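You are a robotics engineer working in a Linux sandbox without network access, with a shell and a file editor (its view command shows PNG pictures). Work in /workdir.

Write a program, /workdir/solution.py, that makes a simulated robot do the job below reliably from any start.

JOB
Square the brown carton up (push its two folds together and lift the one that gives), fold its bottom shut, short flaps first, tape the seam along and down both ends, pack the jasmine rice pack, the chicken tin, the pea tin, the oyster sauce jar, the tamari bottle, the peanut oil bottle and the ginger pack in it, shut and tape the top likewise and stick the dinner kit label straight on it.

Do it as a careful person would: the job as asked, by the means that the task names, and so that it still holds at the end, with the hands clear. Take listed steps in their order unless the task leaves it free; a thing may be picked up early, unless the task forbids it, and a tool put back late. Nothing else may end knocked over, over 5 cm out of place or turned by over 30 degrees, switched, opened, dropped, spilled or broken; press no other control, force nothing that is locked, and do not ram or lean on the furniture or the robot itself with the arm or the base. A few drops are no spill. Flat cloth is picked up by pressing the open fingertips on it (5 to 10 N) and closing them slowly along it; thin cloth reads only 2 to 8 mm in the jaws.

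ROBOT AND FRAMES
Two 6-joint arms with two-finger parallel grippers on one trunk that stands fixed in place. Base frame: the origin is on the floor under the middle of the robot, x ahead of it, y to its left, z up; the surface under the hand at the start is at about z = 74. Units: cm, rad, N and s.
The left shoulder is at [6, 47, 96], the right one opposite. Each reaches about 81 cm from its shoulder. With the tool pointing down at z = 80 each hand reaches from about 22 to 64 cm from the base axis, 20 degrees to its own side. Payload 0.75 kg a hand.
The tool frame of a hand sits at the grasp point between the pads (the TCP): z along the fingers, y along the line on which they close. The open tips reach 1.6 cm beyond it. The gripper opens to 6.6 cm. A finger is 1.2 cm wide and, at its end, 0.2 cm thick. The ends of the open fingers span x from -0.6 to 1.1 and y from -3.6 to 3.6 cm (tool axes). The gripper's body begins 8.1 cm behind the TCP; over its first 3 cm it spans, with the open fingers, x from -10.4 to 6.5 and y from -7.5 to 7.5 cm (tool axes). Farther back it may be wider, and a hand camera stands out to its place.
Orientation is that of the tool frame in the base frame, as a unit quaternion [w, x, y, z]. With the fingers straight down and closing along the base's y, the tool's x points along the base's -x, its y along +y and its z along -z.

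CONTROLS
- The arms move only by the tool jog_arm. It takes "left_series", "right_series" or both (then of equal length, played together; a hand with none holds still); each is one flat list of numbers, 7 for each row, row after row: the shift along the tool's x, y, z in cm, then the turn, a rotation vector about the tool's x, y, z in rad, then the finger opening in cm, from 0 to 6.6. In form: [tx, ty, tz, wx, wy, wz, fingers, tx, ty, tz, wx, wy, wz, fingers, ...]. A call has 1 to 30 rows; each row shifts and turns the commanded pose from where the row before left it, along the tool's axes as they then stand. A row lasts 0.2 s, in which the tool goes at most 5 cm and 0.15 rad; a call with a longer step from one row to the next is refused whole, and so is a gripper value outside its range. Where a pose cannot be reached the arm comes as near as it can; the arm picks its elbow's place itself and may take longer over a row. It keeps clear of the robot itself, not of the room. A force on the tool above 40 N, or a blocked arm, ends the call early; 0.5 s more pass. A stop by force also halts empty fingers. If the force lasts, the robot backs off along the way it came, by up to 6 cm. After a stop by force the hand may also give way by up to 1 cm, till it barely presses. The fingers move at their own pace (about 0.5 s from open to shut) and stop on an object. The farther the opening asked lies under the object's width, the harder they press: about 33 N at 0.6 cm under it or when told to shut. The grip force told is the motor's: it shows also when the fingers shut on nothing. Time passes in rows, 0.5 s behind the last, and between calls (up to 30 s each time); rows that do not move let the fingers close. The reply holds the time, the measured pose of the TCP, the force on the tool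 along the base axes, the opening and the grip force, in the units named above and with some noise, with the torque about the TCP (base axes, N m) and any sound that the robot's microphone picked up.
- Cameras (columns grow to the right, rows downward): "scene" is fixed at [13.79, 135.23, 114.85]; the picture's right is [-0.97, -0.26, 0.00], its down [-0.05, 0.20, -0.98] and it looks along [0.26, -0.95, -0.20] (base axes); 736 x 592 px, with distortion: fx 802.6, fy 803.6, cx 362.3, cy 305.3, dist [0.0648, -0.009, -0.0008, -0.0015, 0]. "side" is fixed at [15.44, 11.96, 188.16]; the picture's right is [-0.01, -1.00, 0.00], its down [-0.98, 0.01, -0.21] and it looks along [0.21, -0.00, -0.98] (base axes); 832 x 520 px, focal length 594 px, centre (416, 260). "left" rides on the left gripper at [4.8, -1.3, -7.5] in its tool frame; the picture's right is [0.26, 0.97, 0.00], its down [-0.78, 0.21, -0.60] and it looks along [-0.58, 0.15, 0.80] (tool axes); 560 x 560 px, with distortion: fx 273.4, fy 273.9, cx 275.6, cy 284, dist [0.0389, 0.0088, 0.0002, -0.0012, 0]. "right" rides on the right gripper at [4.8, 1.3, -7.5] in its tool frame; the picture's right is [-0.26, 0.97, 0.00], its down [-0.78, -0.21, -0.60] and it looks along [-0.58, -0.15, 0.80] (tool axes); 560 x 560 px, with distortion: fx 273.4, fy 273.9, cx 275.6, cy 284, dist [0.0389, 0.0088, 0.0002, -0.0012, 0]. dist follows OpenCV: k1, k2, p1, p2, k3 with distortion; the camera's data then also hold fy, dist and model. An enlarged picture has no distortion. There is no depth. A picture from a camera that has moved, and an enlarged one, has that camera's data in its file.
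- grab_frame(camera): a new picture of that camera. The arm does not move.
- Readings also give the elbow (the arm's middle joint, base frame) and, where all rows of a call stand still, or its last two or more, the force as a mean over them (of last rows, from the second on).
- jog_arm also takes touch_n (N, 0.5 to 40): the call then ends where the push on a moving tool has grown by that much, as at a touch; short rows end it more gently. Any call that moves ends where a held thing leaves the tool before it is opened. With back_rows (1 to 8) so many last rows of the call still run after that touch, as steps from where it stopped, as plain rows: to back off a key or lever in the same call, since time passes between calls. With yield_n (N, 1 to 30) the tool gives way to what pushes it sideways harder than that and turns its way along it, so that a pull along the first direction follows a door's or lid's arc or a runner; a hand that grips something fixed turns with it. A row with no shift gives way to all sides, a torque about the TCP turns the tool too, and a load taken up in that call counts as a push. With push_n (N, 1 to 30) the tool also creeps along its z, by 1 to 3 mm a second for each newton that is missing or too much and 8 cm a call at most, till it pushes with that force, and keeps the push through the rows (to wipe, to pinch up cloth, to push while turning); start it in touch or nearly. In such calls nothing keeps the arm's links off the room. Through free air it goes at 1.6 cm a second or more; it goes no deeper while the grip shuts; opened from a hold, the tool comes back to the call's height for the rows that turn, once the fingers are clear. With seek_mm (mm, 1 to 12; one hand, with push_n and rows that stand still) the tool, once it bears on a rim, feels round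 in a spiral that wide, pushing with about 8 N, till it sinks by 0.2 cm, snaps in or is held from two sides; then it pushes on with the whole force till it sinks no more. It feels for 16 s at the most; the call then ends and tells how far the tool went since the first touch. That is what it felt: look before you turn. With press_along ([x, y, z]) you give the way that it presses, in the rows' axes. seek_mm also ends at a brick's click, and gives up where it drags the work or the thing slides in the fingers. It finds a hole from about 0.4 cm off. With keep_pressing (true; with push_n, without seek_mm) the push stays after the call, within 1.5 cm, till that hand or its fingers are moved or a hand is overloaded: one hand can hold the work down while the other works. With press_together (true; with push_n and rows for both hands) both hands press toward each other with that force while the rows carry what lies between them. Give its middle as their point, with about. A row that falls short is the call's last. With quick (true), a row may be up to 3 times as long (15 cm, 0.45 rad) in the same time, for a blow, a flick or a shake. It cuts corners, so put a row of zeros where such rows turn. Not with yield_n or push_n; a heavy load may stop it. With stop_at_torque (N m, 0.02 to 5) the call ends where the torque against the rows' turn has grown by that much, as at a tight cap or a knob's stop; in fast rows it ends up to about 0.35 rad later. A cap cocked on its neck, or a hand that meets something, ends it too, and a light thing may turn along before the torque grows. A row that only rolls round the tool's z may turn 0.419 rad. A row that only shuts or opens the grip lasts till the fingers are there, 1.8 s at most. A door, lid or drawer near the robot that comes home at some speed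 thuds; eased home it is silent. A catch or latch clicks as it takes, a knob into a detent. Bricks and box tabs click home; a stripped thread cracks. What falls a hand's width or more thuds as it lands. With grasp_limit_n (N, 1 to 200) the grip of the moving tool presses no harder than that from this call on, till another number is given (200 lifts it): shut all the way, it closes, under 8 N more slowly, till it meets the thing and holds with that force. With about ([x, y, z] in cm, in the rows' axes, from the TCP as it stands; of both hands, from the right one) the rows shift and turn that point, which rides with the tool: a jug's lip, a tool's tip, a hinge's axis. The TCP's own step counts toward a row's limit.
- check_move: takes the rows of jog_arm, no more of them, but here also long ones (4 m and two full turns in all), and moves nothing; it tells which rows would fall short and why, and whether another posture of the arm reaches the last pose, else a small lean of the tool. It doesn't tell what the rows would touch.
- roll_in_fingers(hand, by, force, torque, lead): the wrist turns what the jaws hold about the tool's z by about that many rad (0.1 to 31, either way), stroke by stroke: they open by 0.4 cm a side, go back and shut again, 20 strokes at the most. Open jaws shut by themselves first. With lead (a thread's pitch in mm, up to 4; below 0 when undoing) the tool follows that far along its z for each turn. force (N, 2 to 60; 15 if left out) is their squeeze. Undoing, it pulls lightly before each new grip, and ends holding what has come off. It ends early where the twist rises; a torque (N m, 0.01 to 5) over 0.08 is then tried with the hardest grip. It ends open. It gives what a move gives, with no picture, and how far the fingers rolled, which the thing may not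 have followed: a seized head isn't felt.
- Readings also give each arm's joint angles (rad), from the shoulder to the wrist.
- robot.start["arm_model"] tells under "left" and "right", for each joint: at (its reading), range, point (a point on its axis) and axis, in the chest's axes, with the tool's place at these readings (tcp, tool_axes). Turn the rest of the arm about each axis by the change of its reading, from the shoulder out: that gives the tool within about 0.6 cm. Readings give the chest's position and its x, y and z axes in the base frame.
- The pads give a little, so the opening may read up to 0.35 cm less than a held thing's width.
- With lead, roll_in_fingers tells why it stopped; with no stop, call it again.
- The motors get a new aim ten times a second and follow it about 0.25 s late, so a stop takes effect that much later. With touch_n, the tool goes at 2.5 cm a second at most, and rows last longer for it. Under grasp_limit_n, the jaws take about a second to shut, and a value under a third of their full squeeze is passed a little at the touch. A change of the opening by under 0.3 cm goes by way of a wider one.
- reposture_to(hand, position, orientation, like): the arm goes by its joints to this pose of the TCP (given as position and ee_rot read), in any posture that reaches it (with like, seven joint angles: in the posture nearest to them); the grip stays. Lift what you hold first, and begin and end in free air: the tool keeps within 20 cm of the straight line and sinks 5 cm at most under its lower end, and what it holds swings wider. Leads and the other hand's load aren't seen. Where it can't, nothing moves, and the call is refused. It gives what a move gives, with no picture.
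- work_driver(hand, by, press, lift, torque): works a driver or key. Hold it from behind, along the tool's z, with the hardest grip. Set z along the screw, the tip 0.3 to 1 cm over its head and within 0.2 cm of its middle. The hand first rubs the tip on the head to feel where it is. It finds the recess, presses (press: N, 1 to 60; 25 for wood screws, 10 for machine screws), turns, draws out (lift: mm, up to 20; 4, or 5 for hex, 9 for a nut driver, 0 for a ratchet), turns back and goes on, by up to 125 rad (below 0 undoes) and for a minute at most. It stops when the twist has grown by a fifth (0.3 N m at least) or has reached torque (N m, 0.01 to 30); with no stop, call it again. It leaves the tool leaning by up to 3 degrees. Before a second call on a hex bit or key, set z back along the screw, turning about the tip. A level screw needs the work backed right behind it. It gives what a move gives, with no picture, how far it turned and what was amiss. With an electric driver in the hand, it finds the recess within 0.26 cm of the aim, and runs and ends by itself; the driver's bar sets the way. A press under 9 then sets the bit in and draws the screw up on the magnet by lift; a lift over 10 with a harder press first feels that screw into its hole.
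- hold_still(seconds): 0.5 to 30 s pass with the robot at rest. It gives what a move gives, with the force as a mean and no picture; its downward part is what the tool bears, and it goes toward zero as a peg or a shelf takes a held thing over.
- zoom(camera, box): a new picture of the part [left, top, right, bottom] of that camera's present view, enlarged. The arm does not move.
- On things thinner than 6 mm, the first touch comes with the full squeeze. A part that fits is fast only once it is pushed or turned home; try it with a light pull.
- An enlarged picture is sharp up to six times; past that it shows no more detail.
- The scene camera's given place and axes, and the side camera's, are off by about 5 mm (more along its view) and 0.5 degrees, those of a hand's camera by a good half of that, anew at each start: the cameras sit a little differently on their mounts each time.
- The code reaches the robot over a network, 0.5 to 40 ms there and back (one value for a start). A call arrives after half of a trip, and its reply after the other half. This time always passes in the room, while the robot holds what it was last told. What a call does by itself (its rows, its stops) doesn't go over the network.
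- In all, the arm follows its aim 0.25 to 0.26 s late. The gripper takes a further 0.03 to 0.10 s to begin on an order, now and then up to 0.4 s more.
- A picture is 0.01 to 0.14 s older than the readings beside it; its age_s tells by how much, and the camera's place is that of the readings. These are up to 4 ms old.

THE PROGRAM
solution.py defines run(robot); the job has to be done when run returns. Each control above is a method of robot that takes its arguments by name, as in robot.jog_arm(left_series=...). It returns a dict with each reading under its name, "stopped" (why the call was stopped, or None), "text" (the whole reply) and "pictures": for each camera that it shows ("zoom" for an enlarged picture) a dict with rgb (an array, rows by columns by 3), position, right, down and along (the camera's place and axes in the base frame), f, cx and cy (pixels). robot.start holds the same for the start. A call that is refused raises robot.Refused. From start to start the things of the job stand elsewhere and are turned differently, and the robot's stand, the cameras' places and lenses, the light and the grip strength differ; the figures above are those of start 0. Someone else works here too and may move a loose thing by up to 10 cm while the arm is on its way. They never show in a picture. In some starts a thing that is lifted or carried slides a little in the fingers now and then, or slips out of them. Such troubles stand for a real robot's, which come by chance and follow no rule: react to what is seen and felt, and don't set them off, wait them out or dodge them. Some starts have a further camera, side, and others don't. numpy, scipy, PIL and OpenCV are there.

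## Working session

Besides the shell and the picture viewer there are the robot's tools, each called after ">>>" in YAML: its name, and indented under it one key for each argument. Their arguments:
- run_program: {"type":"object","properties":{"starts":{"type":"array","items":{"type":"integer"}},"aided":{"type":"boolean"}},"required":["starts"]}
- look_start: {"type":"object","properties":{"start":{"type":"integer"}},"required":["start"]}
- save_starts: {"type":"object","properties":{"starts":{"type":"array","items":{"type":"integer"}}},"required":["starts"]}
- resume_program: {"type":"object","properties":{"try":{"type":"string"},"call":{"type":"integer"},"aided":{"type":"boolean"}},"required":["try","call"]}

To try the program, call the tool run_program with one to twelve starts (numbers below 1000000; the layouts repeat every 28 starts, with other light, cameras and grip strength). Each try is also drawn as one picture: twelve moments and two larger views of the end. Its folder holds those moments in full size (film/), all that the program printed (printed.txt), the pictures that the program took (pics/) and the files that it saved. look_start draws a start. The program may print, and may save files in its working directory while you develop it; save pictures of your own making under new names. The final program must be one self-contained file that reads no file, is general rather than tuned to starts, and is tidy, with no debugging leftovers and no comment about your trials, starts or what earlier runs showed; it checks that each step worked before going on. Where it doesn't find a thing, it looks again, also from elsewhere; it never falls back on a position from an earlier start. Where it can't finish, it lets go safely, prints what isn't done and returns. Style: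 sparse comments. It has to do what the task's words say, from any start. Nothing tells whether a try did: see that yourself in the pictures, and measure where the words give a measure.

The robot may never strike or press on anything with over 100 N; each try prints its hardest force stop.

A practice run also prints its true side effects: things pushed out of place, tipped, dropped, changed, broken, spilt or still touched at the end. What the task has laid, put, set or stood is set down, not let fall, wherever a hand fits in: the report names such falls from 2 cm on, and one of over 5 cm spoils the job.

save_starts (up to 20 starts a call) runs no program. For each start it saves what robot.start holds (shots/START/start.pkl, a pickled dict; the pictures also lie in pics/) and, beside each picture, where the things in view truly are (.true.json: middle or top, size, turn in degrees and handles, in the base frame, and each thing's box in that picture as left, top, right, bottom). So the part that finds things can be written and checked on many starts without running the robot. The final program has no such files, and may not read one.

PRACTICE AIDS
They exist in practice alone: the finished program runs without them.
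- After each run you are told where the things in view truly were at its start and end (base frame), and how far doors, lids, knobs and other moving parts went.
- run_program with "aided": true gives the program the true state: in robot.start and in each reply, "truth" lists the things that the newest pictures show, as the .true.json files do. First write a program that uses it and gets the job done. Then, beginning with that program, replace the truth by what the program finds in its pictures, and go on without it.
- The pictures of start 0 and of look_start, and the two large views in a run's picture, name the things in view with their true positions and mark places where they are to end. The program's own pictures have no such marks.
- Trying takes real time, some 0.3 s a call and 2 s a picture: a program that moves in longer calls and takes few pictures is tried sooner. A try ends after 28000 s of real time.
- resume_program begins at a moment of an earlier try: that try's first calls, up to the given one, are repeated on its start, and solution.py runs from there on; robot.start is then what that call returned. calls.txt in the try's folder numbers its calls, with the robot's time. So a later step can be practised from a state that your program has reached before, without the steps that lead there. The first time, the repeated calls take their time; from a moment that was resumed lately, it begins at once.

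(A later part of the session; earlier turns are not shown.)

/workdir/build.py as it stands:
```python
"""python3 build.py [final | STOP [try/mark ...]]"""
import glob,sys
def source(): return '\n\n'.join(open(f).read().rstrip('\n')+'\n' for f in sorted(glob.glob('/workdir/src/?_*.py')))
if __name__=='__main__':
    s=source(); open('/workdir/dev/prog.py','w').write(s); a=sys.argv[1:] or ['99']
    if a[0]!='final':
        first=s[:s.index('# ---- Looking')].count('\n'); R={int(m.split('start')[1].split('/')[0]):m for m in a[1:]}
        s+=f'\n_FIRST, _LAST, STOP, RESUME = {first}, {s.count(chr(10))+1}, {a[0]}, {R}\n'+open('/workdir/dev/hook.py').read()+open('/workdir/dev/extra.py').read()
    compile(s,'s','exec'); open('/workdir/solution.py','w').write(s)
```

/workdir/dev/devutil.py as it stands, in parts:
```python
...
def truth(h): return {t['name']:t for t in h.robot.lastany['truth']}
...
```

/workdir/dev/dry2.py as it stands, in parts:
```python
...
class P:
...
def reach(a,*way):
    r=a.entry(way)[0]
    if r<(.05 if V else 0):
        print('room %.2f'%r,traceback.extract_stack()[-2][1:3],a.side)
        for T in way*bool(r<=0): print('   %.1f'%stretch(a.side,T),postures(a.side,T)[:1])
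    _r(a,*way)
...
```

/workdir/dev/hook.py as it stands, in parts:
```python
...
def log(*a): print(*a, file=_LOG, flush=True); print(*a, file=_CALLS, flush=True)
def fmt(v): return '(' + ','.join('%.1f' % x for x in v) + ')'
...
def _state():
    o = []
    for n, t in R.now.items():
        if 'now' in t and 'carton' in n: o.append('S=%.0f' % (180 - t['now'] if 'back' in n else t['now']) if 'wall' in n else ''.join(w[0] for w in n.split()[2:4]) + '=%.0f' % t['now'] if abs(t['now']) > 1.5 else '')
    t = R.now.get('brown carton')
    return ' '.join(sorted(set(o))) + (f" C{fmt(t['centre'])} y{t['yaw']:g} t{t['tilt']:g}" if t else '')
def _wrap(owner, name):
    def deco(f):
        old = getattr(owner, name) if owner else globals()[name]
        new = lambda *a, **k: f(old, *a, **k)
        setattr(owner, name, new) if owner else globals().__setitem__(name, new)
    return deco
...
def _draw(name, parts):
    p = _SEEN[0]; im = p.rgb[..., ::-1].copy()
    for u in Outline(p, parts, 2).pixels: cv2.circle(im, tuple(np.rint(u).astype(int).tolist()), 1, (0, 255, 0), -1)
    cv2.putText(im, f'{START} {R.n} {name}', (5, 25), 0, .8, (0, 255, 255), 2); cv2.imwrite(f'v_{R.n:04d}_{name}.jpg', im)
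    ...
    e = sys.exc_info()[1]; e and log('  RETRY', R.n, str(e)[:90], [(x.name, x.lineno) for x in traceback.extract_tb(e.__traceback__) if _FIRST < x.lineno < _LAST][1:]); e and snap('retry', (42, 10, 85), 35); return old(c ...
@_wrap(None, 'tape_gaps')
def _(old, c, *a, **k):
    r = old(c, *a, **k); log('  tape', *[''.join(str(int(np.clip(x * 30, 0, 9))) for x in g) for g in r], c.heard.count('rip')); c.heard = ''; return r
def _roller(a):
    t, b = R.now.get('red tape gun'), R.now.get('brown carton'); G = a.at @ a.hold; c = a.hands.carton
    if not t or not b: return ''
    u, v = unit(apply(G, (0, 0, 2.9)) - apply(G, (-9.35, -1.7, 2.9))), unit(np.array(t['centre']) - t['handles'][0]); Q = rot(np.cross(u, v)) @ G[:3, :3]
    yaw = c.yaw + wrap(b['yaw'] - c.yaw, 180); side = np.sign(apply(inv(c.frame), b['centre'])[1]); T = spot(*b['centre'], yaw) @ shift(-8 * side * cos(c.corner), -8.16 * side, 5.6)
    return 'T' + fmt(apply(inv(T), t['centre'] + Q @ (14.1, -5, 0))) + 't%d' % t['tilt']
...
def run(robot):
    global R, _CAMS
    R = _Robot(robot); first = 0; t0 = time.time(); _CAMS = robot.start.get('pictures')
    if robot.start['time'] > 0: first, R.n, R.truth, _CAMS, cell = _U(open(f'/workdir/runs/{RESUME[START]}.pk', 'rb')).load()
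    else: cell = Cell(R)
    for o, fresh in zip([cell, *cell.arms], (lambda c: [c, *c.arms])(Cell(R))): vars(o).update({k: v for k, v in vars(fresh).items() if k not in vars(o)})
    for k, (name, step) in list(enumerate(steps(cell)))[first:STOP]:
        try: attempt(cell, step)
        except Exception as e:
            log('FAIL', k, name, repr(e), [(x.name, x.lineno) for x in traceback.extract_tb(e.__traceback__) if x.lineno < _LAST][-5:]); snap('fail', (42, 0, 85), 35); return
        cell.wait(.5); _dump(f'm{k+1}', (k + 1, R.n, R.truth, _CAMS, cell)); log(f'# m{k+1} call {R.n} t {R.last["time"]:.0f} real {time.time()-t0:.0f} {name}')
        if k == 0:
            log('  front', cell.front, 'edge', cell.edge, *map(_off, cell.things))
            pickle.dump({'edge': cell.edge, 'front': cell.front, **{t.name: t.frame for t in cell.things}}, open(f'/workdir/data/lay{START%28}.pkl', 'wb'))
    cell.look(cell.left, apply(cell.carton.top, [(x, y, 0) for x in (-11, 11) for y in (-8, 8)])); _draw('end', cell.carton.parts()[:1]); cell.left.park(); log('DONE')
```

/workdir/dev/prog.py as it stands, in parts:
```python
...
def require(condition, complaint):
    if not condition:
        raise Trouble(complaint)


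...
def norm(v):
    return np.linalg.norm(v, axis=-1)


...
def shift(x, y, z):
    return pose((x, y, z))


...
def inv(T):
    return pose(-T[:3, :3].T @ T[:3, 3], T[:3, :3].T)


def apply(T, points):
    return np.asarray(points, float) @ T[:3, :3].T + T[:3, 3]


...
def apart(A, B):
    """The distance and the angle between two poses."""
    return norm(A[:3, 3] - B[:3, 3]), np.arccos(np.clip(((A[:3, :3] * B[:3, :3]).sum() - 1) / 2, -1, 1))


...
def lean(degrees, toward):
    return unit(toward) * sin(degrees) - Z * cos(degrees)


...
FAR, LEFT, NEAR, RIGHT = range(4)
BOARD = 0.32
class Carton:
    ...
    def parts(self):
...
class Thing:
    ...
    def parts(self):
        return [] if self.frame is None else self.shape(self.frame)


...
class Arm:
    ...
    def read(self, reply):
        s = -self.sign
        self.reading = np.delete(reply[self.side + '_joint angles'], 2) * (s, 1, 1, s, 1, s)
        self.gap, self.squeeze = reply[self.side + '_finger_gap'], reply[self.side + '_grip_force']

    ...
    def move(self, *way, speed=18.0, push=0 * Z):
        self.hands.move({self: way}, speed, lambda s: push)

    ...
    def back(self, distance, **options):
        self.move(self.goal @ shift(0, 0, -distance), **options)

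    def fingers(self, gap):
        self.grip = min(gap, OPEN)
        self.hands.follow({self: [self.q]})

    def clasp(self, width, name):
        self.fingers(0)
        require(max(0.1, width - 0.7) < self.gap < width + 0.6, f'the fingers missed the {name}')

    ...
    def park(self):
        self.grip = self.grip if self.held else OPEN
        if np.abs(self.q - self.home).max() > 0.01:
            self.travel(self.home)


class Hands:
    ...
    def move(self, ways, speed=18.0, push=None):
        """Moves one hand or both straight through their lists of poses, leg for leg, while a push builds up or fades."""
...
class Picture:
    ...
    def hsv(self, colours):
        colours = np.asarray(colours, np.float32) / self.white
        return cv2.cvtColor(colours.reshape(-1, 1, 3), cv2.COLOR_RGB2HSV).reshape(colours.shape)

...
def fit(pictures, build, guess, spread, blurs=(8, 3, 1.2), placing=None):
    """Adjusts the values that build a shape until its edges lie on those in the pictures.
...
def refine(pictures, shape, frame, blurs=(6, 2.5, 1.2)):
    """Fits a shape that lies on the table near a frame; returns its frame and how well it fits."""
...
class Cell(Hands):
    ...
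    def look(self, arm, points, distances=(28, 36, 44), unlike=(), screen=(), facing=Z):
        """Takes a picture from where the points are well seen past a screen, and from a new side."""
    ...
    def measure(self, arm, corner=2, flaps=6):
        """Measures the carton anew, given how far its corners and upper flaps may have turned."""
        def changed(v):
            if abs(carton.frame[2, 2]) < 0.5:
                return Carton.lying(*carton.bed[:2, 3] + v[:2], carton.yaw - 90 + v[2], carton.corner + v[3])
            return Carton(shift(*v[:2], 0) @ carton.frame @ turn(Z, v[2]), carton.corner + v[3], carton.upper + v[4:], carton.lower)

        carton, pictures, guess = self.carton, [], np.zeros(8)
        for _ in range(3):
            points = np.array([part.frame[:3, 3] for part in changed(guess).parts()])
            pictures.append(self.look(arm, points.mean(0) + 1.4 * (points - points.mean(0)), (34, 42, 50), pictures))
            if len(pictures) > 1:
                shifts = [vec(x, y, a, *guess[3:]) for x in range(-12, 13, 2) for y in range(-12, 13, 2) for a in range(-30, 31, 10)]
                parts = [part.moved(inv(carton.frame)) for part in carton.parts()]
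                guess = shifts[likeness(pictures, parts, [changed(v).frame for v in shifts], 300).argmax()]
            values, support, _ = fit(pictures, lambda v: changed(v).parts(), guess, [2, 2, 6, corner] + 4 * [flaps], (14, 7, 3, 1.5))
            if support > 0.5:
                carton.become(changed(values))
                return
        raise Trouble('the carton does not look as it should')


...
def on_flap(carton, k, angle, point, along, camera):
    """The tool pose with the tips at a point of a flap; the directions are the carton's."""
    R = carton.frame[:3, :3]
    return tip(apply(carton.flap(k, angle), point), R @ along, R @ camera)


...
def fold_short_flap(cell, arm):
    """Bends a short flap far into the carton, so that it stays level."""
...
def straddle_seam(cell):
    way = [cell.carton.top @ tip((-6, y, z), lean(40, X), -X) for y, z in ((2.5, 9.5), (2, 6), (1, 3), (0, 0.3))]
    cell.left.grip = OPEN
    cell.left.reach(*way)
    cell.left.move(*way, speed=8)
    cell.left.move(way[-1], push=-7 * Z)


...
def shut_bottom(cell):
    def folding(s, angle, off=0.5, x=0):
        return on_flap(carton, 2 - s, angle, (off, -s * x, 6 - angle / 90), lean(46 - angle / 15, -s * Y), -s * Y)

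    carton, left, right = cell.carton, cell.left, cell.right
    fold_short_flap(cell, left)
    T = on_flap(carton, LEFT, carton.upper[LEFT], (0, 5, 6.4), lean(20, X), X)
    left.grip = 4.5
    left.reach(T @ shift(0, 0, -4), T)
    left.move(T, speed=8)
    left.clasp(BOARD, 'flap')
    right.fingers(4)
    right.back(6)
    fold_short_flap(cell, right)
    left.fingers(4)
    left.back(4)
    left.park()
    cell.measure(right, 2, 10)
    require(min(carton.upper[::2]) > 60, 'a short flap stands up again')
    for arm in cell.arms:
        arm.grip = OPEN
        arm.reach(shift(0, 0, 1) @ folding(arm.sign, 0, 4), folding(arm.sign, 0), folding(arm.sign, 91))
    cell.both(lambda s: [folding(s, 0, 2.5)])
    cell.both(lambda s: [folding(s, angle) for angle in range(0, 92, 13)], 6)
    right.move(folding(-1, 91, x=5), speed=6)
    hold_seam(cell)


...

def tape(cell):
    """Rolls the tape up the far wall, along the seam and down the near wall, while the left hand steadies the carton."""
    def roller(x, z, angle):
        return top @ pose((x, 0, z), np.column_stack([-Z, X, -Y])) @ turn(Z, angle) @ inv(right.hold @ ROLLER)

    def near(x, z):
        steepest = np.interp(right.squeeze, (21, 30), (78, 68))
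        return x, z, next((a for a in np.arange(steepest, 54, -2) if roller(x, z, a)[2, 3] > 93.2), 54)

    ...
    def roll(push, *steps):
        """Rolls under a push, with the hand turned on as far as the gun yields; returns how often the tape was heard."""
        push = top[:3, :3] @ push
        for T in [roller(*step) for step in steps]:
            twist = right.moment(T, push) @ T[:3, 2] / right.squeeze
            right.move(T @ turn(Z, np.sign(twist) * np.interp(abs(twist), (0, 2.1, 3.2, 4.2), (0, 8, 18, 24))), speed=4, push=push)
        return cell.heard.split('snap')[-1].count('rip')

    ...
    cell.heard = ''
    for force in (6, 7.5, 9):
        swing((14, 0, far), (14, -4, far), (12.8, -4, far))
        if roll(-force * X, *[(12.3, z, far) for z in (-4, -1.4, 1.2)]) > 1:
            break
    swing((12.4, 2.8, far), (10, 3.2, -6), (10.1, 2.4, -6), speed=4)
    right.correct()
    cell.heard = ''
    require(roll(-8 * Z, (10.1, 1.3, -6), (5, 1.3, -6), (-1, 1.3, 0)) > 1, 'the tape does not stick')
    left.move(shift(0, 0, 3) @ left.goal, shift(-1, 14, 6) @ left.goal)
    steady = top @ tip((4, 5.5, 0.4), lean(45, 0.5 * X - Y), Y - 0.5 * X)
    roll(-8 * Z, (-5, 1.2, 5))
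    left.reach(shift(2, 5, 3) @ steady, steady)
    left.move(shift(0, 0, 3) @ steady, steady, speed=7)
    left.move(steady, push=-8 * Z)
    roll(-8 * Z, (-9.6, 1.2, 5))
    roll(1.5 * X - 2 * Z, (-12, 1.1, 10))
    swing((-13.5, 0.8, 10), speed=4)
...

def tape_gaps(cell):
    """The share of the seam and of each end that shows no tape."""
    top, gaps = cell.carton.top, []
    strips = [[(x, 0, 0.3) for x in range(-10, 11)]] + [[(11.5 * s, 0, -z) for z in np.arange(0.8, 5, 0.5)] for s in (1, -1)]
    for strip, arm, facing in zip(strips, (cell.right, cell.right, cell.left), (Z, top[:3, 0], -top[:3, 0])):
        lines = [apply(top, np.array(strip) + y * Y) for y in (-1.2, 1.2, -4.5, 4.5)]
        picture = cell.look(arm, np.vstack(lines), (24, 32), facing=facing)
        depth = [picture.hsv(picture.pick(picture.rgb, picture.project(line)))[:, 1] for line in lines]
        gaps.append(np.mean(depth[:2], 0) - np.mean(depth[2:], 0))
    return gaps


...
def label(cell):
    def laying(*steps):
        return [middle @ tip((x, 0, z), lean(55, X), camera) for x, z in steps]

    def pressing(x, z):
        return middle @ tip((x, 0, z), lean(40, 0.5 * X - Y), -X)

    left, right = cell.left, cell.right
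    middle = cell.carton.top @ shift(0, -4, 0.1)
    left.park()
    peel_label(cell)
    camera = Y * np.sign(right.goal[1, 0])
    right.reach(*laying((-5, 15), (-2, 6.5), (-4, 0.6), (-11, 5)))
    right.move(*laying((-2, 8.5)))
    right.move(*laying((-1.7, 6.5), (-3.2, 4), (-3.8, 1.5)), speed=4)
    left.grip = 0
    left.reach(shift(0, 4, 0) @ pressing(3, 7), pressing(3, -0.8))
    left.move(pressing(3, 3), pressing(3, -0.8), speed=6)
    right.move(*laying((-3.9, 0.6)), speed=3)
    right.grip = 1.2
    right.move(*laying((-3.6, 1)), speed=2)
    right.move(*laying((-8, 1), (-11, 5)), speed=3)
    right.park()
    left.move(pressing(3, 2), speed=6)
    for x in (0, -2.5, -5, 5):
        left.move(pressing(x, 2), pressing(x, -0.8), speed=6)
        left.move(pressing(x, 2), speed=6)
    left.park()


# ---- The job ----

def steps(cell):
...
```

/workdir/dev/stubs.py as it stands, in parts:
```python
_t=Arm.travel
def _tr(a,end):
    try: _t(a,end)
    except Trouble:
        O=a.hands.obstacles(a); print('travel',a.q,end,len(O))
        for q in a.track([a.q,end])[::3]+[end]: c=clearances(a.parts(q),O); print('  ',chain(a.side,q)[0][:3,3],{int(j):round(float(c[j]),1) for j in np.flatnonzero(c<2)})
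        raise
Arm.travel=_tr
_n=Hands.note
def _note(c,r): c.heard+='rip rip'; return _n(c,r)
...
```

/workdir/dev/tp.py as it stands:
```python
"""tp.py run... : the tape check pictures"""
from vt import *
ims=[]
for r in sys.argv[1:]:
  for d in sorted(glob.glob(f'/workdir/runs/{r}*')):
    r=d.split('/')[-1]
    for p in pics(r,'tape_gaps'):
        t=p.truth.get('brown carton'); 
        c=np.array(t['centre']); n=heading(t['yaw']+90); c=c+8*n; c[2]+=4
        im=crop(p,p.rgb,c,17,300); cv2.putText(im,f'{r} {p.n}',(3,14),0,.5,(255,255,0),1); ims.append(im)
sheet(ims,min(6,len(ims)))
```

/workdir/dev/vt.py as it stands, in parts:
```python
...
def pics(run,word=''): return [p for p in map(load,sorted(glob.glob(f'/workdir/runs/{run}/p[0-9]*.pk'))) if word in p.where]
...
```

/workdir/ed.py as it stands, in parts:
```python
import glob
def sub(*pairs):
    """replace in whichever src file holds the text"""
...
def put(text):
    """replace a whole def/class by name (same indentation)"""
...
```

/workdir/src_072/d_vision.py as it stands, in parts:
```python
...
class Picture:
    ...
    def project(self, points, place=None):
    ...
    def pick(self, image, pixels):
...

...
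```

View /workdir/v/a.jpg

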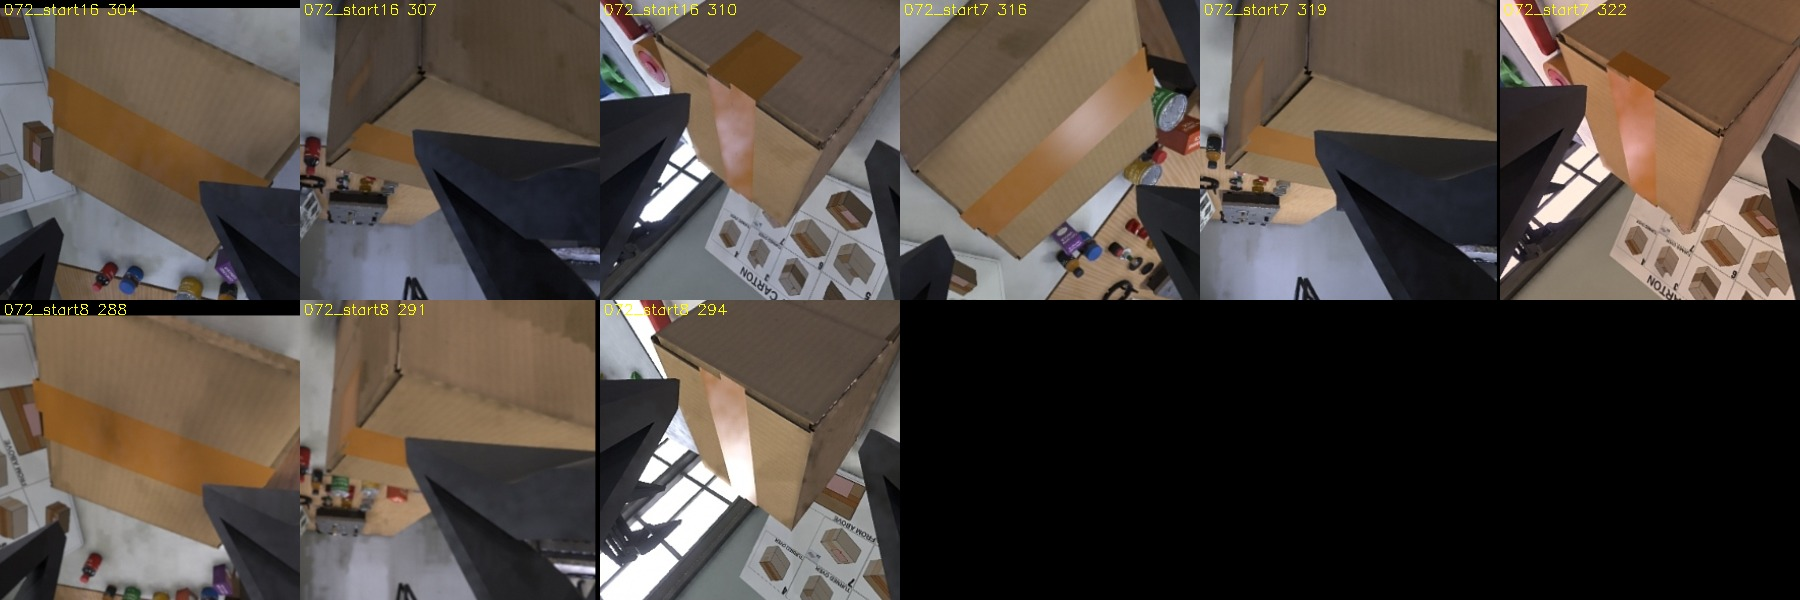

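```bash
cd /workdir; sed -n '1,75p' src/d_vision.py; cat > dev/t9.py <<'EOF'
from vt import *
for r in sys.argv[1:]:
  for d in sorted(glob.glob(f'/workdir/runs/{r}*')):
    r=d.split('/')[-1]
    strips = [[(x, 0, 0.3) for x in range(-10, 11)]] + [[(11.4 * s, 0, -z) for z in np.arange(0.8, 5, 0.5)] for s in (1, -1)]
    for p,strip in zip(pics(r,'tape_gaps'),itertools.cycle(strips)):
        top=p.arm.hands.carton.top
        lines = [apply(top, np.array(strip) + y * Y) for y in (-1.2, 1.2, -4.5, 4.5)]
        c=[np.log(p.pick(p.rgb,p.project(l))+5.) for l in lines]
        ok=np.all([p.pick(p.clear,p.project(l))>0 for l in lines],0)
        d=np.mean(c[:2],0)-np.mean(c[2:],0)
        print(r,p.n,' '.join('%2d'%(100*norm(x)) if o else ' -' for x,o in zip(d,ok)))
EOF
cd dev; python3 t9.py 070 072
```

```text
# ---- Pictures ----

MOUNT = {'left': pose((4.8, -1.3, -7.5), aim(vec(-0.577, 0.153, 0.802), vec(0.257, 0.966, 0))),
         'right': pose((4.8, 1.3, -7.5), aim(vec(-0.577, -0.153, 0.802), vec(-0.257, 0.966, 0)))}

# Ranges of hue, saturation and brightness, the last relative to the table's.
ANY = (-360, 360)
COLOURS = {'brown': ((22, 39), (0.25, 0.62), (0.25, 2.5)), 'amber': ((22, 34), (0.48, 1), (0.3, 2.5)),
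           'yellow': ((36, 48), (0.45, 1), (0.3, 2.5)), 'rust': ((8, 18), (0.42, 1), (0.3, 2.5)),
           'red': ((-14, 7), (0.35, 1), (0.3, 2.5)), 'green': ((90, 150), (0.25, 1), (0.2, 2.5)),
           'blue': ((205, 232), (0.38, 1), (0.3, 2.5)), 'purple': ((260, 305), (0.25, 1), (0.25, 2.5)),
           'black': (ANY, (0, 0.35), (0.01, 0.38)), 'sauce': (ANY, (0, 0.7), (0.01, 0.42)),
           'metal': (ANY, (0, 0.22), (0.35, 9)), 'white': (ANY, (0, 0.18), (0.7, 9))}


def nudge(six):
    return pose(six[:3], rot(np.radians(six[3:])))


def match(hsv, colour):
    """How well each pixel fits a colour, from 0 to 1."""
    (h0, h1), (s0, s1), (v0, v1) = COLOURS[colour]
    h, s, v = np.moveaxis(hsv, -1, 0)
    hue = ((h1 - h0) / 2 - np.abs(wrap(h - (h0 + h1) / 2, 360))) / 4
    light = np.minimum(np.log((v + 1e-3) / v0), np.log(v1 / (v + 1e-3))) / 0.4
    return np.clip(1 + np.minimum(np.minimum(hue, light), np.minimum(s - s0, s1 - s) / 0.1), 0, 1)


class Picture:
    def __init__(self, data, arm, hiding=()):
        self.rgb = np.ascontiguousarray(data['rgb'])
        self.focal, self.centre = vec(data['f'], data.get('fy') or data['f']), vec(data['cx'], data['cy'])
        self.dist = np.zeros(5) if data.get('dist') is None else vec(*data['dist'])
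        self.arm, self.reading, self.hiding = arm, arm.reading, list(hiding)
        self.place = self.placed(arm.errors)
        self.clear = self.beside_fingers(arm.gap)
        pixels = self.rgb[::6, ::6][self.clear[::6, ::6] > 0].astype(np.float32) + 1
        plain = pixels[pixels.min(1) / pixels.max(1) >= min(0.78, np.quantile(pixels.min(1) / pixels.max(1), 0.9))]
        order = np.argsort(plain.sum(1))
        self.white = plain[order[len(order) // 2:len(order) * 9 // 10]].mean(0)

    def placed(self, errors):
        return chain(self.arm.side, self.reading + self.arm.offset(self.reading, errors))[0] @ MOUNT[self.arm.side] @ nudge(errors[12:])

    def beside_fingers(self, gap):
        clear = np.zeros(self.rgb.shape[:2], np.uint8)
        clear[2:-2, 2:-2] = 1
        finger = [(x, gap / 2 + y, z) for xs, thick, z in (((-0.5, 1), 0.3, 1.7), ((-2.2, 2.2), 2.5, -3.9), ((-2.8, 2.8), 2.5, -7))
                  for x in xs for y in (0, thick)]
        for s in (-1, 1):
            outline = self.project(np.array(finger) * (1, s, 1), MOUNT[self.arm.side])
            cv2.fillConvexPoly(clear, cv2.convexHull(outline.astype(np.int32)), 0)
            cv2.polylines(clear, [cv2.convexHull(outline.astype(np.int32))], True, 0, int(self.focal[0] / 12))
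        return clear

    def project(self, points, place=None):
        c = apply(inv(self.place if place is None else place), points)
        depth = np.maximum(c[..., 2], 1e-3)
        x, y = np.clip(c[..., 0] / depth, -9, 9), np.clip(c[..., 1] / depth, -9, 9)
        k1, k2, p1, p2, _ = self.dist
        r = np.minimum(x * x + y * y, 2.5)
        gain = 1 + k1 * r + k2 * r * r
        bent = [x * gain + 2 * p1 * x * y + p2 * (r + 2 * x * x), y * gain + p1 * (r + 2 * y * y) + 2 * p2 * x * y]
        return np.stack(bent, -1) * self.focal + self.centre

    def rays(self, pixels):
        K = np.array([[self.focal[0], 0, self.centre[0]], [0, self.focal[1], self.centre[1]], [0, 0, 1]])
        flat = cv2.undistortPoints(np.array(pixels, float).reshape(-1, 1, 2), K, self.dist)[:, 0]
        return unit(np.column_stack([flat, np.ones(len(flat))]) @ self.place[:3, :3].T)

    def pick(self, image, pixels):
        u, v = np.moveaxis(np.clip(np.rint(pixels).astype(int), 0, np.array(image.shape[1::-1]) - 1), -1, 0)
        return image[v, u]

    def hsv(self, colours):
070_start7 318  -  -  -  -  - 38 48 53 59 78 68 78 78 66 76 82 69 56 73 81 80
070_start7 321  2  2  1  2  4  6  7 25 28
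070_start7 324 97 108 97 94 90 90 74  8  1
072_start16 304  -  -  -  -  -  - 54 55 50 51 64 77 64 64 67 86 73 71 69 72 72
072_start16 307 11 13 17 18 14 20 18 16 15
072_start16 310 92 82 88 80 80 86 90 87 83
072_start7 316 37 20 12 19 35 46 55 56 46 26 13 21 37 42 50 50 44 44 42 49 50
072_start7 319 39 26 25 27 23 22 21 21 22
072_start7 322 91 98 75  7  6  9 11 13  7
072_start8 288  -  -  -  -  - 72 55 48 46 48 54 58 67 76 94 79 76 77 82 70 77
072_start8 291 26 20 21 20 21 23 22 23 22
072_start8 294  5  2  2  3  1  1  4  1  1
```

```bash
cd /workdir; sed -n '75,241p' src/d_vision.py
```

```text
    def hsv(self, colours):
        colours = np.asarray(colours, np.float32) / self.white
        return cv2.cvtColor(colours.reshape(-1, 1, 3), cv2.COLOR_RGB2HSV).reshape(colours.shape)

    def shows(self, colour):
        return match(self.hsv(cv2.blur(self.rgb, (2, 2))[::2, ::2]), colour)

    def sees(self, points, parts=()):
        """Which points lie in the picture with nothing in front of them."""
        eye = self.place[:3, 3]
        depth = cast(self.hiding + list(parts), eye, unit(points - eye))[1]
        return (self.pick(self.clear, self.project(points)) > 0) & (depth > norm(points - eye) - 0.2)


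class Outline:
    """The visible edges of some parts in a picture, and how edge-like the picture is across each."""

    def __init__(self, picture, parts, reach):
        self.picture = picture
        eye = picture.place[:3, 3]
        edges = [part.edges(eye, 1.5 if part.colour == 'brown' else 0.7) for part in parts]
        self.owner = np.concatenate([np.full(len(points), k) for k, (points, _) in enumerate(edges)])
        self.local, ahead = (np.vstack(a) for a in zip(*edges))
        points = self.points(parts)
        pixels = picture.project(points)
        along = unit(picture.project(self.points(parts, 0.01 * ahead)) - pixels)
        normal = along[:, ::-1] * (1, -1)
        behind = [cast(parts, eye, picture.rays(pixels + s * normal)) for s in (-2.5, 2.5)]
        flip = behind[0][1] > behind[1][1]
        normal[flip] *= -1
        colours = np.array([part.colour for part in parts] + [''])
        inner, outer = (colours[np.where(flip, behind[1 - k][0], behind[k][0])] for k in (0, 1))
        crease = (inner == outer) & (np.abs(behind[0][1] - behind[1][1]) < 2)
        keep = picture.sees(points + 0.15 * unit(eye - points), parts) & (inner != '') & ~crease
        self.owner, self.local, self.pixels, self.normal = self.owner[keep], self.local[keep], pixels[keep], normal[keep]
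        self.steps = np.arange(-reach - 3, reach + 3.1, 0.5)
        self.peaks = self.edginess(along[keep], inner[keep], (inner != outer)[keep]) if keep.any() else np.zeros((0, len(self.steps)))

    def points(self, parts, offset=0):
        frames, halves = np.array([p.frame for p in parts])[self.owner], np.array([p.half for p in parts])[self.owner]
        return np.einsum('nij,nj->ni', frames[:, :3, :3], (self.local + offset) * halves) + frames[:, :3, 3]

    def moved(self, parts, place=None):
        return ((self.picture.project(self.points(parts), place) - self.pixels) * self.normal).sum(1)

    def edginess(self, along, inner, distinct):
        picture = self.picture
        grid = self.pixels[:, None] + self.steps[:, None] * self.normal[:, None]
        rgb = np.mean([cv2.remap(picture.rgb, (grid + t * along[:, None]).astype(np.float32), None, cv2.INTER_LINEAR)
                       for t in (-1.5, 0, 1.5)], 0)
        rgb = cv2.GaussianBlur(rgb, (7, 1), 1.4)
        before, after = np.roll(rgb, 5, 1), np.roll(rgb, -5, 1)
        slope = (np.roll(rgb, -2, 1) - np.roll(rgb, 2, 1)) / picture.white
        strength = norm(slope - 0.6 * slope.mean(-1, keepdims=True))
        peaks = (strength > np.roll(strength, 1, 1)) & (strength >= np.roll(strength, -1, 1))
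        peaks = peaks * np.tanh(strength / (0.01 + 0.04 * ((before + after) / picture.white).mean(-1))) ** 2
        for colour in set(inner):
            rows = inner == colour
            peaks[rows] *= match(picture.hsv(before[rows]), colour)
            peaks[rows] *= 1 - 0.7 * distinct[rows, None] * match(picture.hsv(after[rows]), colour)
        peaks[:, :5] = peaks[:, -5:] = 0
        return peaks * picture.pick(picture.clear, grid)


def fit(pictures, build, guess, spread, blurs=(8, 3, 1.2), placing=None):
    """Adjusts the values that build a shape until its edges lie on those in the pictures.

    Returns the values, the share of edge points that found an edge, and how many there were.
    """
    guess, spread = vec(*guess), vec(*spread)
    scaled = np.zeros(len(guess))
    for blur, finer in zip(blurs, blurs[1:] + blurs[-1:]):
        values = guess + scaled * spread
        if placing:
            for picture in pictures:
                picture.place = placing(picture, values)
        outlines = [Outline(picture, build(values), round(2.5 * blur)) for picture in pictures]
        peaks, steps = np.vstack([o.peaks for o in outlines]), outlines[0].steps
        slopes = []
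        for other in values + 0.01 * np.diag(spread):
            parts = build(other)
            slopes.append(np.concatenate([o.moved(parts, placing and placing(o.picture, other)) for o in outlines]))
        J, change = 100 * np.array(slopes).T, np.zeros(len(guess))
        for width in np.geomspace(blur, finer, 10):
            pull = peaks * np.exp(-0.5 * ((steps - (J @ change)[:, None]) / width) ** 2)
            total = pull.sum(1)
            weighted = J.T * total / (total + 0.3) / (2 * width) ** 2
            change = np.linalg.solve(weighted @ J + np.eye(len(guess)), weighted @ (pull @ steps / (total + 1e-9)) - scaled)
        scaled += change
    return guess + scaled * spread, np.minimum(2 * total, 1).sum() / (len(total) + 5), len(total)


def likeness(pictures, parts, frames, count=150):
    """For each frame, how far the parts' colours fill their outline there and not its surroundings."""
    rng = np.random.default_rng(0)
    share = np.array([np.sort(part.half + 0.5)[1:].prod() for part in parts])
    chosen = [parts[k] for k in rng.choice(len(parts), count, p=share / share.sum())]
    cloud = np.array([apply(part.frame, rng.uniform(-1, 1, 3) * (1.2 * part.half + 0.8)) for part in chosen])
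    frames = np.array(frames)
    points = (cloud @ frames[:, :3, :3].swapaxes(1, 2) + frames[:, None, :3, 3]).reshape(-1, 3)
    colours = np.array([part.colour for part in parts] + [''])
    sums = np.zeros((4, len(points)))
    for picture in pictures:
        pixels = picture.project(points)
        seen = np.flatnonzero(picture.pick(picture.clear, pixels))
        if len(seen):
            eyes = np.einsum('fi,fij->fj', picture.place[:3, 3] - frames[:, :3, 3], frames[:, :3, :3])[seen // count]
            expected = colours[cast(parts, eyes, unit(cloud[seen % count] - eyes))[0]]
            hsv = picture.hsv(picture.pick(picture.rgb, pixels[seen]))
            fits = {colour: match(hsv, colour) for colour in set(colours) - {'', 'metal', 'white'}}
            sums[:, seen] += [sum(fits[c] * (expected == c) for c in fits), sum(expected == c for c in fits),
                              np.max(list(fits.values()), 0) * (expected == ''), expected == '']
    good, inside, stray, outside = sums.reshape(4, -1, count).sum(2)
    return good / (inside + count / 10) - (stray + count / 30) / (outside + count / 10) * 0.7


def table_grid(step):
    return np.array([(x, y, TABLE) for x in np.arange(18, 84, step) for y in np.arange(-66, 66, step)])


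def colour_map(pictures, points, colours, width=1):
    """The share of pixels in any of the colours around each point, as a mean over the pictures."""
    total, count = 0, 0.2
    for picture in pictures:
        pixels = picture.project(points)
        seen = picture.pick(picture.clear, pixels)
        size = max(1, round(width * picture.focal[0] / 80))
        image = cv2.blur(np.max([picture.shows(colour) for colour in colours], 0), (size, size))
        total, count = total + seen * picture.pick(image, pixels / 2), count + seen
    return total / count


def best_views(pictures, point, count=5):
    """The nearest pictures that show a point and what lies around it."""
    around = point + 3 * np.vstack([np.eye(3), -np.eye(3)])
    rated = [(p.sees(around).mean() ** 2 / norm(p.place[:3, 3] - point), p) for p in pictures]
    return [p for _, p in sorted(rated, key=lambda r: -r[0])[:count]]


def refine(pictures, shape, frame, blurs=(6, 2.5, 1.2)):
    """Fits a shape that lies on the table near a frame; returns its frame and how well it fits."""
    def moved(v):
        return spot(*frame[:3, 3] + (v[0], v[1], 0), v[2]) @ pose(0, frame[:3, :3])

    values, support, _ = fit(pictures, lambda v: shape(moved(v)), (0, 0, 0), (1.5, 1.5, 15), blurs)
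    return moved(values), support


def search(pictures, shape, yaws, allowed=lambda points: True):
    """Looks for a shape all over the table; returns its best frame and how well it fits."""
    parts = shape(np.eye(4))
    main = max(parts, key=lambda part: part.half.prod())
    size = main.half[:2].min()
    grid = table_grid(max(1, size / 4))
    colours = {part.colour for part in parts} - {'metal', 'white', 'sauce'}
    hint = np.prod([colour_map(pictures, grid + Z * main.frame[2, 3], [c], 2.5 * size) + 0.05 for c in colours], 0) * allowed(grid)
    cells = grid[np.argsort(-hint)[:min(300, 1200 // len(yaws))]]
    frames = [spot(*cell, yaw) @ pose(-main.frame[:3, 3] * (1, 1, 0)) for cell in cells for yaw in yaws]
    scores = likeness(pictures, parts, frames, 80)
    results = []
    while len(results) < 3:
        frame = frames[scores.argmax()]
        views = best_views(pictures, apply(frame, main.frame[:3, 3]))
        fitted, support = refine(views, shape, frame)
        results.append((fitted, support * likeness(views, parts, [fitted], 400)[0]))
        scores[[d < 3 and a < 0.4 for d, a in (apart(frame, other) for other in frames)]] = -9
    return max(results, key=lambda r: r[1])
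```

```bash
cd /workdir; cat > /tmp/e3.py <<'EOF'
import sys; sys.path.insert(0,'/workdir')
from ed import *
sub("def tape(cell):","def run_gun(cell):",
"""    left.park()
    cell.measure(right, 2, 1)
    tape_gaps(cell)
""","""    left.park()
""",
"def tape_gaps(cell):","def tape_shares(cell):",
"""    require(roll(-8 * Z, (10.1, 1.3, -6), (5, 1.3, -6), (-1, 1.3, 0)) > 1, 'the tape does not stick')
""","""    require(roll(-8 * Z, (10.1, 1.3, -6), (5, 1.3, -6), (-1, 1.3, 0)) > 1 or mending, 'the tape does not stick')
""","def run_gun(cell):","def run_gun(cell, mending):")
put('''
def tape_shares(cell):
    """How much of the seam and of each end shows tape, which is deeper in colour than the card or else glares."""
    cell.measure(cell.right, 2, 1)
    top, shares = cell.carton.top, []
    strips = [[(x, 0, 0.3) for x in range(-10, 11)]] + [[(11.4 * s, 0, -z) for z in np.arange(0.8, 5, 0.5)] for s in (1, -1)]
    for strip, arm, facing in zip(strips, (cell.right, cell.right, cell.left), (Z, top[:3, 0], -top[:3, 0])):
        lines = apply(top, [np.array(strip) + y * Y for y in (-1.2, 1.2, -4.5, 4.5)])
        picture = cell.look(arm, np.vstack(lines), (24, 32), facing=facing)
        pixels = picture.project(lines)
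        _, depth, light = np.moveaxis(picture.hsv(picture.pick(cv2.blur(picture.rgb, (3, 3)), pixels)), -1, 0)
        covered = (depth[:2].max(0) > depth[2:].mean(0) + 0.07) | (light[:2].max(0) > 1.12 * light[2:].max(0))
        seen = picture.pick(picture.clear, pixels).all(0)
        shares.append(covered[seen].sum() / max(1, seen.sum()))
    return shares


def tape(cell):
    for mending in range(3):
        if mending:
            cell.right.park()
            straddle_seam(cell)
        run_gun(cell, mending)
        seam, *ends = tape_shares(cell)
        if seam > 0.8 and min(ends) > 0.6:
            return
    require(seam > 0.6, 'the seam is not taped')
    print('Not done: the tape does not reach well down both ends.')
''')
sub("""            values, support, _ = fit(pictures, lambda v: changed(v).parts(), guess, [2, 2, 6, corner] + 4 * [flaps], (14, 7, 3, 1.5))
""","""            fits = [fit(pictures, lambda v: changed(v).parts(), guess - flatter * np.eye(8)[3], [2, 2, 6, corner] + 4 * [flaps], (14, 7, 3, 1.5))
                    for flatter in np.arange(0, 3.6 * corner, 14)]
            values, support, _ = max(fits, key=lambda result: result[1])
""",
"""    T = on_flap(carton, LEFT, carton.upper[LEFT], (0, 5, 6.4), lean(20, X), X)
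    left.grip = 4.5
    left.reach(T @ shift(0, 0, -4), T)
    left.move(T, speed=8)
    left.clasp(BOARD, 'flap')
    right.fingers(4)
    right.back(6)
    fold_short_flap(cell, right)
    left.fingers(4)
    left.back(4)
    left.park()
    cell.measure(right, 2, 10)
    require(min(carton.upper[::2]) > 60, 'a short flap stands up again')
""","""    for count in range(3):
        T = on_flap(carton, LEFT, carton.upper[LEFT], (0, 5, 6.4), lean(20, X), X)
        left.grip = 4.5
        left.reach(T @ shift(0, 0, -4), T)
        left.move(T, speed=8)
        left.clasp(BOARD, 'flap')
        if not count:
            right.fingers(4)
            right.back(6)
        fold_short_flap(cell, right)
        left.fingers(4)
        left.back(4)
        left.park()
        cell.measure(right, 2, 10)
        if carton.upper[FAR] > 83:
            break
        right.park()
    require(min(carton.upper[::2]) > 75, 'a short flap stands up again')
""",
"""        left.move(pressing(x, 2), speed=6)
    left.park()
""","""        left.move(pressing(x, 2), speed=6)
    picture = cell.look(left, apply(middle, [(x, y, 0) for x in (-7, 7) for y in (-5, 5)]), (24, 30))
    frame, support = max((refine([picture], label_shape, middle @ shift(x, 0, 0), (24, 12, 5, 2)) for x in (-3, 0, 3)), key=lambda r: r[1])
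    left.park()
    require(support > 0.3 and apart(frame, middle)[1] < 0.17, 'the label does not lie straight on the carton')
""")
s=open('/workdir/dev/hook.py').read()
a=s.index("@_wrap(None, 'tape_gaps')"); b=s.index("def _roller")
s=s[:a]+'''@_wrap(None, 'tape_shares')
def _(old, c, *a, **k):
    r = old(c, *a, **k); log('  tape', R.n, np.round(r, 2).tolist()); return r
@_wrap(None, 'label')
def _(old, c, *a, **k):
    try: return old(c, *a, **k)
    finally: t = R.truth.get('dinner kit label'); log('  label', [(fmt(f[0]), round(f[1], 2)) for f in _ALL[-3:]], t and (fmt(apply(inv(c.carton.top), t['centre'])), t['yaw'], t['tilt']), c.carton.yaw, _state())
'''+s[b:]
s=s.replace("""    cell.look(cell.left, apply(cell.carton.top, [(x, y, 0) for x in (-11, 11) for y in (-8, 8)])); _draw('end', cell.carton.parts()[:1]); cell.left.park(); log('DONE')""","    log('DONE')")
open('/workdir/dev/hook.py','w').write(s)
EOF
python3 /tmp/e3.py; sed -i "s/'tape_gaps'/'tape_'/" dev/tp.py; cat > dev/t9.py <<'EOF'
from vt import *
for r in sys.argv[1:]:
  for d in sorted(glob.glob(f'/workdir/runs/{r}*')):
    r=d.split('/')[-1]; P=[p for p in pics(r,'tape_') if 'measure' not in p.where]
    while P:
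        c=P[0].arm.hands; c.measure=lambda *a:0; c.look=lambda *a,**k:P.pop(0)
        print(r,np.round(tape_shares(c),2))
EOF
cd dev; python3 t9.py 070 072; cat dry2.py
```

```text
070_start7 [1.   0.22 0.78]
072_start16 [1.   0.33 1.  ]
072_start7 [1.   1.   0.33]
072_start8 [1. 1. 0.]
"""kinematic dry run of the whole job with perception stubbed: python3 dev/dry2.py [-v] starts"""
from vt import *
import prog,layouts,traceback
from mock import Mock
V='-v' in sys.argv; N=next((int(a[2:]) for a in sys.argv if a[:2]=='-n'),99); tiles=[]

def plot(c,k,F0):
    z=3.4; im=np.full((230,400,3),255,np.uint8); px=lambda p:np.int32(np.stack([210-z*np.array(p)[...,1],230-z*(np.array(p)[...,0]-14)],-1))
    def poly(p): return cv2.convexHull(px(apply(p.frame,p.half*([(cos(a),sin(a),s) for a in range(0,360,30) for s in(-1,1)] if p.curved else list(itertools.product((-1,1),repeat=3))))))
    for p in F0[1]:
        if clearance([p],[block((0,-99,70),(99,99,83))])<0: cv2.fillConvexPoly(im,poly(p),(235,225,210))
    cv2.polylines(im,[px([[c.front,-60],[c.front,c.edge],[90,c.edge]])],False,(0,0,0))
    for p in F0[2]: cv2.polylines(im,[poly(p)],True,(160,90,0))
    for i,(t,F) in enumerate(zip(c.things,F0[0])):
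        for p in t.parts(): cv2.polylines(im,[poly(p)],True,(0,130,0))
        cv2.line(im,px(F[:2,3]),px(t.frame[:2,3]),(255,0,0)); cv2.putText(im,str(i),px(F[:2,3])+(-4,4),0,.4,(0,0,255))
    cv2.putText(im,str(k),(370,20),0,.6,(0,0,0)); im[-1]=im[:,-1]=0; tiles.append(im); sheet(tiles,min(4,len(tiles)))

def fake_survey(c):
    T=layouts.load(c.robot.k); t=T['brown carton']; c.carton=Carton.lying(*t['centre'][:2],t['yaw']+90)
    for a in c.arms: a.park()
    for a in c.arms*('-s' in sys.argv): c.overview(a); c.tour(a,apply(c.carton.bed,(0,-8,0)))
    for th in c.groceries: th.frame=tpose(T,th.name) if th.name in T else spot(60,30,74,0)
    c.feeder.frame=tpose(T,'dinner kit label'); x,y=c.feeder.frame[:2,3]; c.gun.frame=spot(x-22,y-3,74,0); c.unseen=[]
    c.edge=max(y+84,max(th.frame[1,3] for th in c.groceries)+4); c.front=min(31.5,max(21.5,x-43))
    f=f'/workdir/data/lay{c.robot.k}.pkl'
    if os.path.exists(f):
        d=pickle.load(open(f,'rb')); c.edge,c.front=d['edge'],d['front']
        for th in c.things: th.frame=d[th.name]
prog.survey=fake_survey
class P:
    def __init__(s,a): s.place=a.at@MOUNT[a.side]; s.rgb=0; V and 'tape_gaps' in str(traceback.extract_stack()) and print('eye',apply(inv(a.hands.carton.top),s.place[:3,3]))
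    hsv=project=lambda s,x:x
    pick=lambda s,i,x:x
def pic(c,a,*k): c.wait(.5); c.robot.pics+=1; return P(a)
Cell.picture=pic
Cell.sight=lambda c,t,a:(pic(c,a),0)[1]
prog.fit=lambda P,b,g,*a:(vec(*g),1,100)
Arm.clasp=lambda a,w,n:a.fingers(w)
_r=Arm.reach
def reach(a,*way):
    r=a.entry(way)[0]
    if r<(.05 if V else 0):
        print('room %.2f'%r,traceback.extract_stack()[-2][1:3],a.side)
        for T in way*bool(r<=0): print('   %.1f'%stretch(a.side,T),postures(a.side,T)[:1])
    _r(a,*way)
Arm.reach=reach
exec(open('/workdir/dev/stubs.py').read())
for k in map(int,[a for a in sys.argv[1:] if a[0]!='-']):
    m=Mock(k); m.k=k; c=Cell(m); o=f'{k}:'; t0=time.time(); W={}
    def watch():
        L,R=(arm_parts(s,m.q[s],m.g[s]) for s in SIDES); loose=[p for t in c.things if all(t is not a.held and (t.frame is None or norm(t.frame[:2,3]-m.T[a.side][:2,3])>(5 if t in c.groceries else 12)) for a in c.arms) for p in t.parts()]
        for n,g in(('hh',clearance(L,R)),('plat',clearance(L+R,FURNITURE[:1])),('thing',clearance(L+R,loose))): W[n]=min(W.get(n,(9,0)),(g,[x.lineno for x in traceback.extract_stack()[1:3]]))
    if V: m.watch=watch
    for n,f in list(steps(c))[:N]:
        t=m.t; W.clear()
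        if n=='make room': choose_sites(c); F0=[t.frame for t in c.things],workroom(c),c.carton.parts()
        try: f(c)
        except Trouble as e: o+=f' FAIL {n}: {e} '+str([(x.name,x.lineno) for x in traceback.extract_tb(e.__traceback__)[1:-1]]); break
        o+=f' {m.t-t:.0f}'+''.join(f'[{n} {a} {b:.1f} {l}]' for a,(b,l) in W.items() if b<(0 if a=='thing' else .7))
    plot(c,k,F0); print(o,f'| {m.t:.0f}s {m.n} calls {m.pics} pics cpu {time.time()-t0:.0f}',flush=True)
```

```bash
cd /workdir/dev; cat stubs.py; cat >> stubs.py <<'EOF'
_n=[0]
def _ts(c): _n[0]+=1; c.look(c.right,apply(c.carton.top,[(11,0,-2),(11,1,-2)])); c.look(c.left,apply(c.carton.top,[(-11,0,-2),(-11,1,-2)])); return [1,1,_n[0]%2==0]
prog.tape_shares=_ts
prog.refine=lambda p,s,f,*a:(f,1)
EOF
(timeout 280 python3 dry2.py -v 10 26 > /tmp/d1.txt 2>&1 &  timeout 280 python3 dry2.py 11 12 13 17 18 > /tmp/d2.txt 2>&1; wait); cat /tmp/d1.txt /tmp/d2.txt | cut -c1-700
```

```text
_t=Arm.travel
def _tr(a,end):
    try: _t(a,end)
    except Trouble:
        O=a.hands.obstacles(a); print('travel',a.q,end,len(O))
        for q in a.track([a.q,end])[::3]+[end]: c=clearances(a.parts(q),O); print('  ',chain(a.side,q)[0][:3,3],{int(j):round(float(c[j]),1) for j in np.flatnonzero(c<2)})
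        raise
Arm.travel=_tr
_n=Hands.note
def _note(c,r): c.heard+='rip rip'; return _n(c,r)
Hands.note=_note
if '-r' in sys.argv:
    _p=prog.place
    def _pl(a,T,r): t=a.held; _p(a,T,r); print('placed',a.side,t.name,t.frame[:2,3])
    prog.place=_pl
    _f=prog.free_spots
    def _fs(c,t,a):
        r=_f(c,t,a); h=holds(c.left,t,t.frame,c.loose(t)); print('  spots',t.name,len(r),'here %.1f'%common(h,h)[0],[f[:2,3].tolist() for f in r[:5]]); return r
    prog.free_spots=_fs
Traceback (most recent call last):
  File "/workdir/dev/dry2.py", line 58, in <module>
    try: f(c)
         ~^^^
  File "/workdir/dev/dry2.py", line 21, in fake_survey
    for a in c.arms: a.park()
                     ~~~~~~^^
  File "/workdir/dev/prog.py", line 588, in park
    self.travel(self.home)
    ~~~~~~~~~~~^^^^^^^^^^^
  File "<string>", line 3, in _tr
  File "/workdir/dev/prog.py", line 577, in travel
    require(any(self.hands.play({self: self.route(end)}) for _ in range(3)), f'the {self.side} hand is held up')
            ~~~^^^^^^^^^^^^^^^^^^^^^^^^^^^^^^^^^^^^^^^^^^^^^^^^^^^^^^^^^^^^
  File "/workdir/dev/prog.py", line 577, in <genexpr>
    require(any(self.hands.play({self: self.route(end)}) for _ in range(3)), f'the {self.side} hand is held up')
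                ~~~~~~~~~~~~~~~^^^^^^^^^^^^^^^^^^^^^^^^^
  File "/workdir/dev/prog.py", line 617, in play
    stop = self.note(self.robot.jog_arm(**series))
  File "<string>", line 10, in _note
TypeError: 'list' object is not callable
Traceback (most recent call last):
  File "/workdir/dev/dry2.py", line 58, in <module>
    try: f(c)
         ~^^^
  File "/workdir/dev/dry2.py", line 21, in fake_survey
    for a in c.arms: a.park()
                     ~~~~~~^^
  File "/workdir/dev/prog.py", line 588, in park
    self.travel(self.home)
    ~~~~~~~~~~~^^^^^^^^^^^
  File "<string>", line 3, in _tr
  File "/workdir/dev/prog.py", line 577, in travel
    require(any(self.hands.play({self: self.route(end)}) for _ in range(3)), f'the {self.side} hand is held up')
            ~~~^^^^^^^^^^^^^^^^^^^^^^^^^^^^^^^^^^^^^^^^^^^^^^^^^^^^^^^^^^^^
  File "/workdir/dev/prog.py", line 577, in <genexpr>
    require(any(self.hands.play({self: self.route(end)}) for _ in range(3)), f'the {self.side} hand is held up')
                ~~~~~~~~~~~~~~~^^^^^^^^^^^^^^^^^^^^^^^^^
  File "/workdir/dev/prog.py", line 617, in play
    stop = self.note(self.robot.jog_arm(**series))
  File "<string>", line 10, in _note
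TypeError: 'list' object is not callable
```

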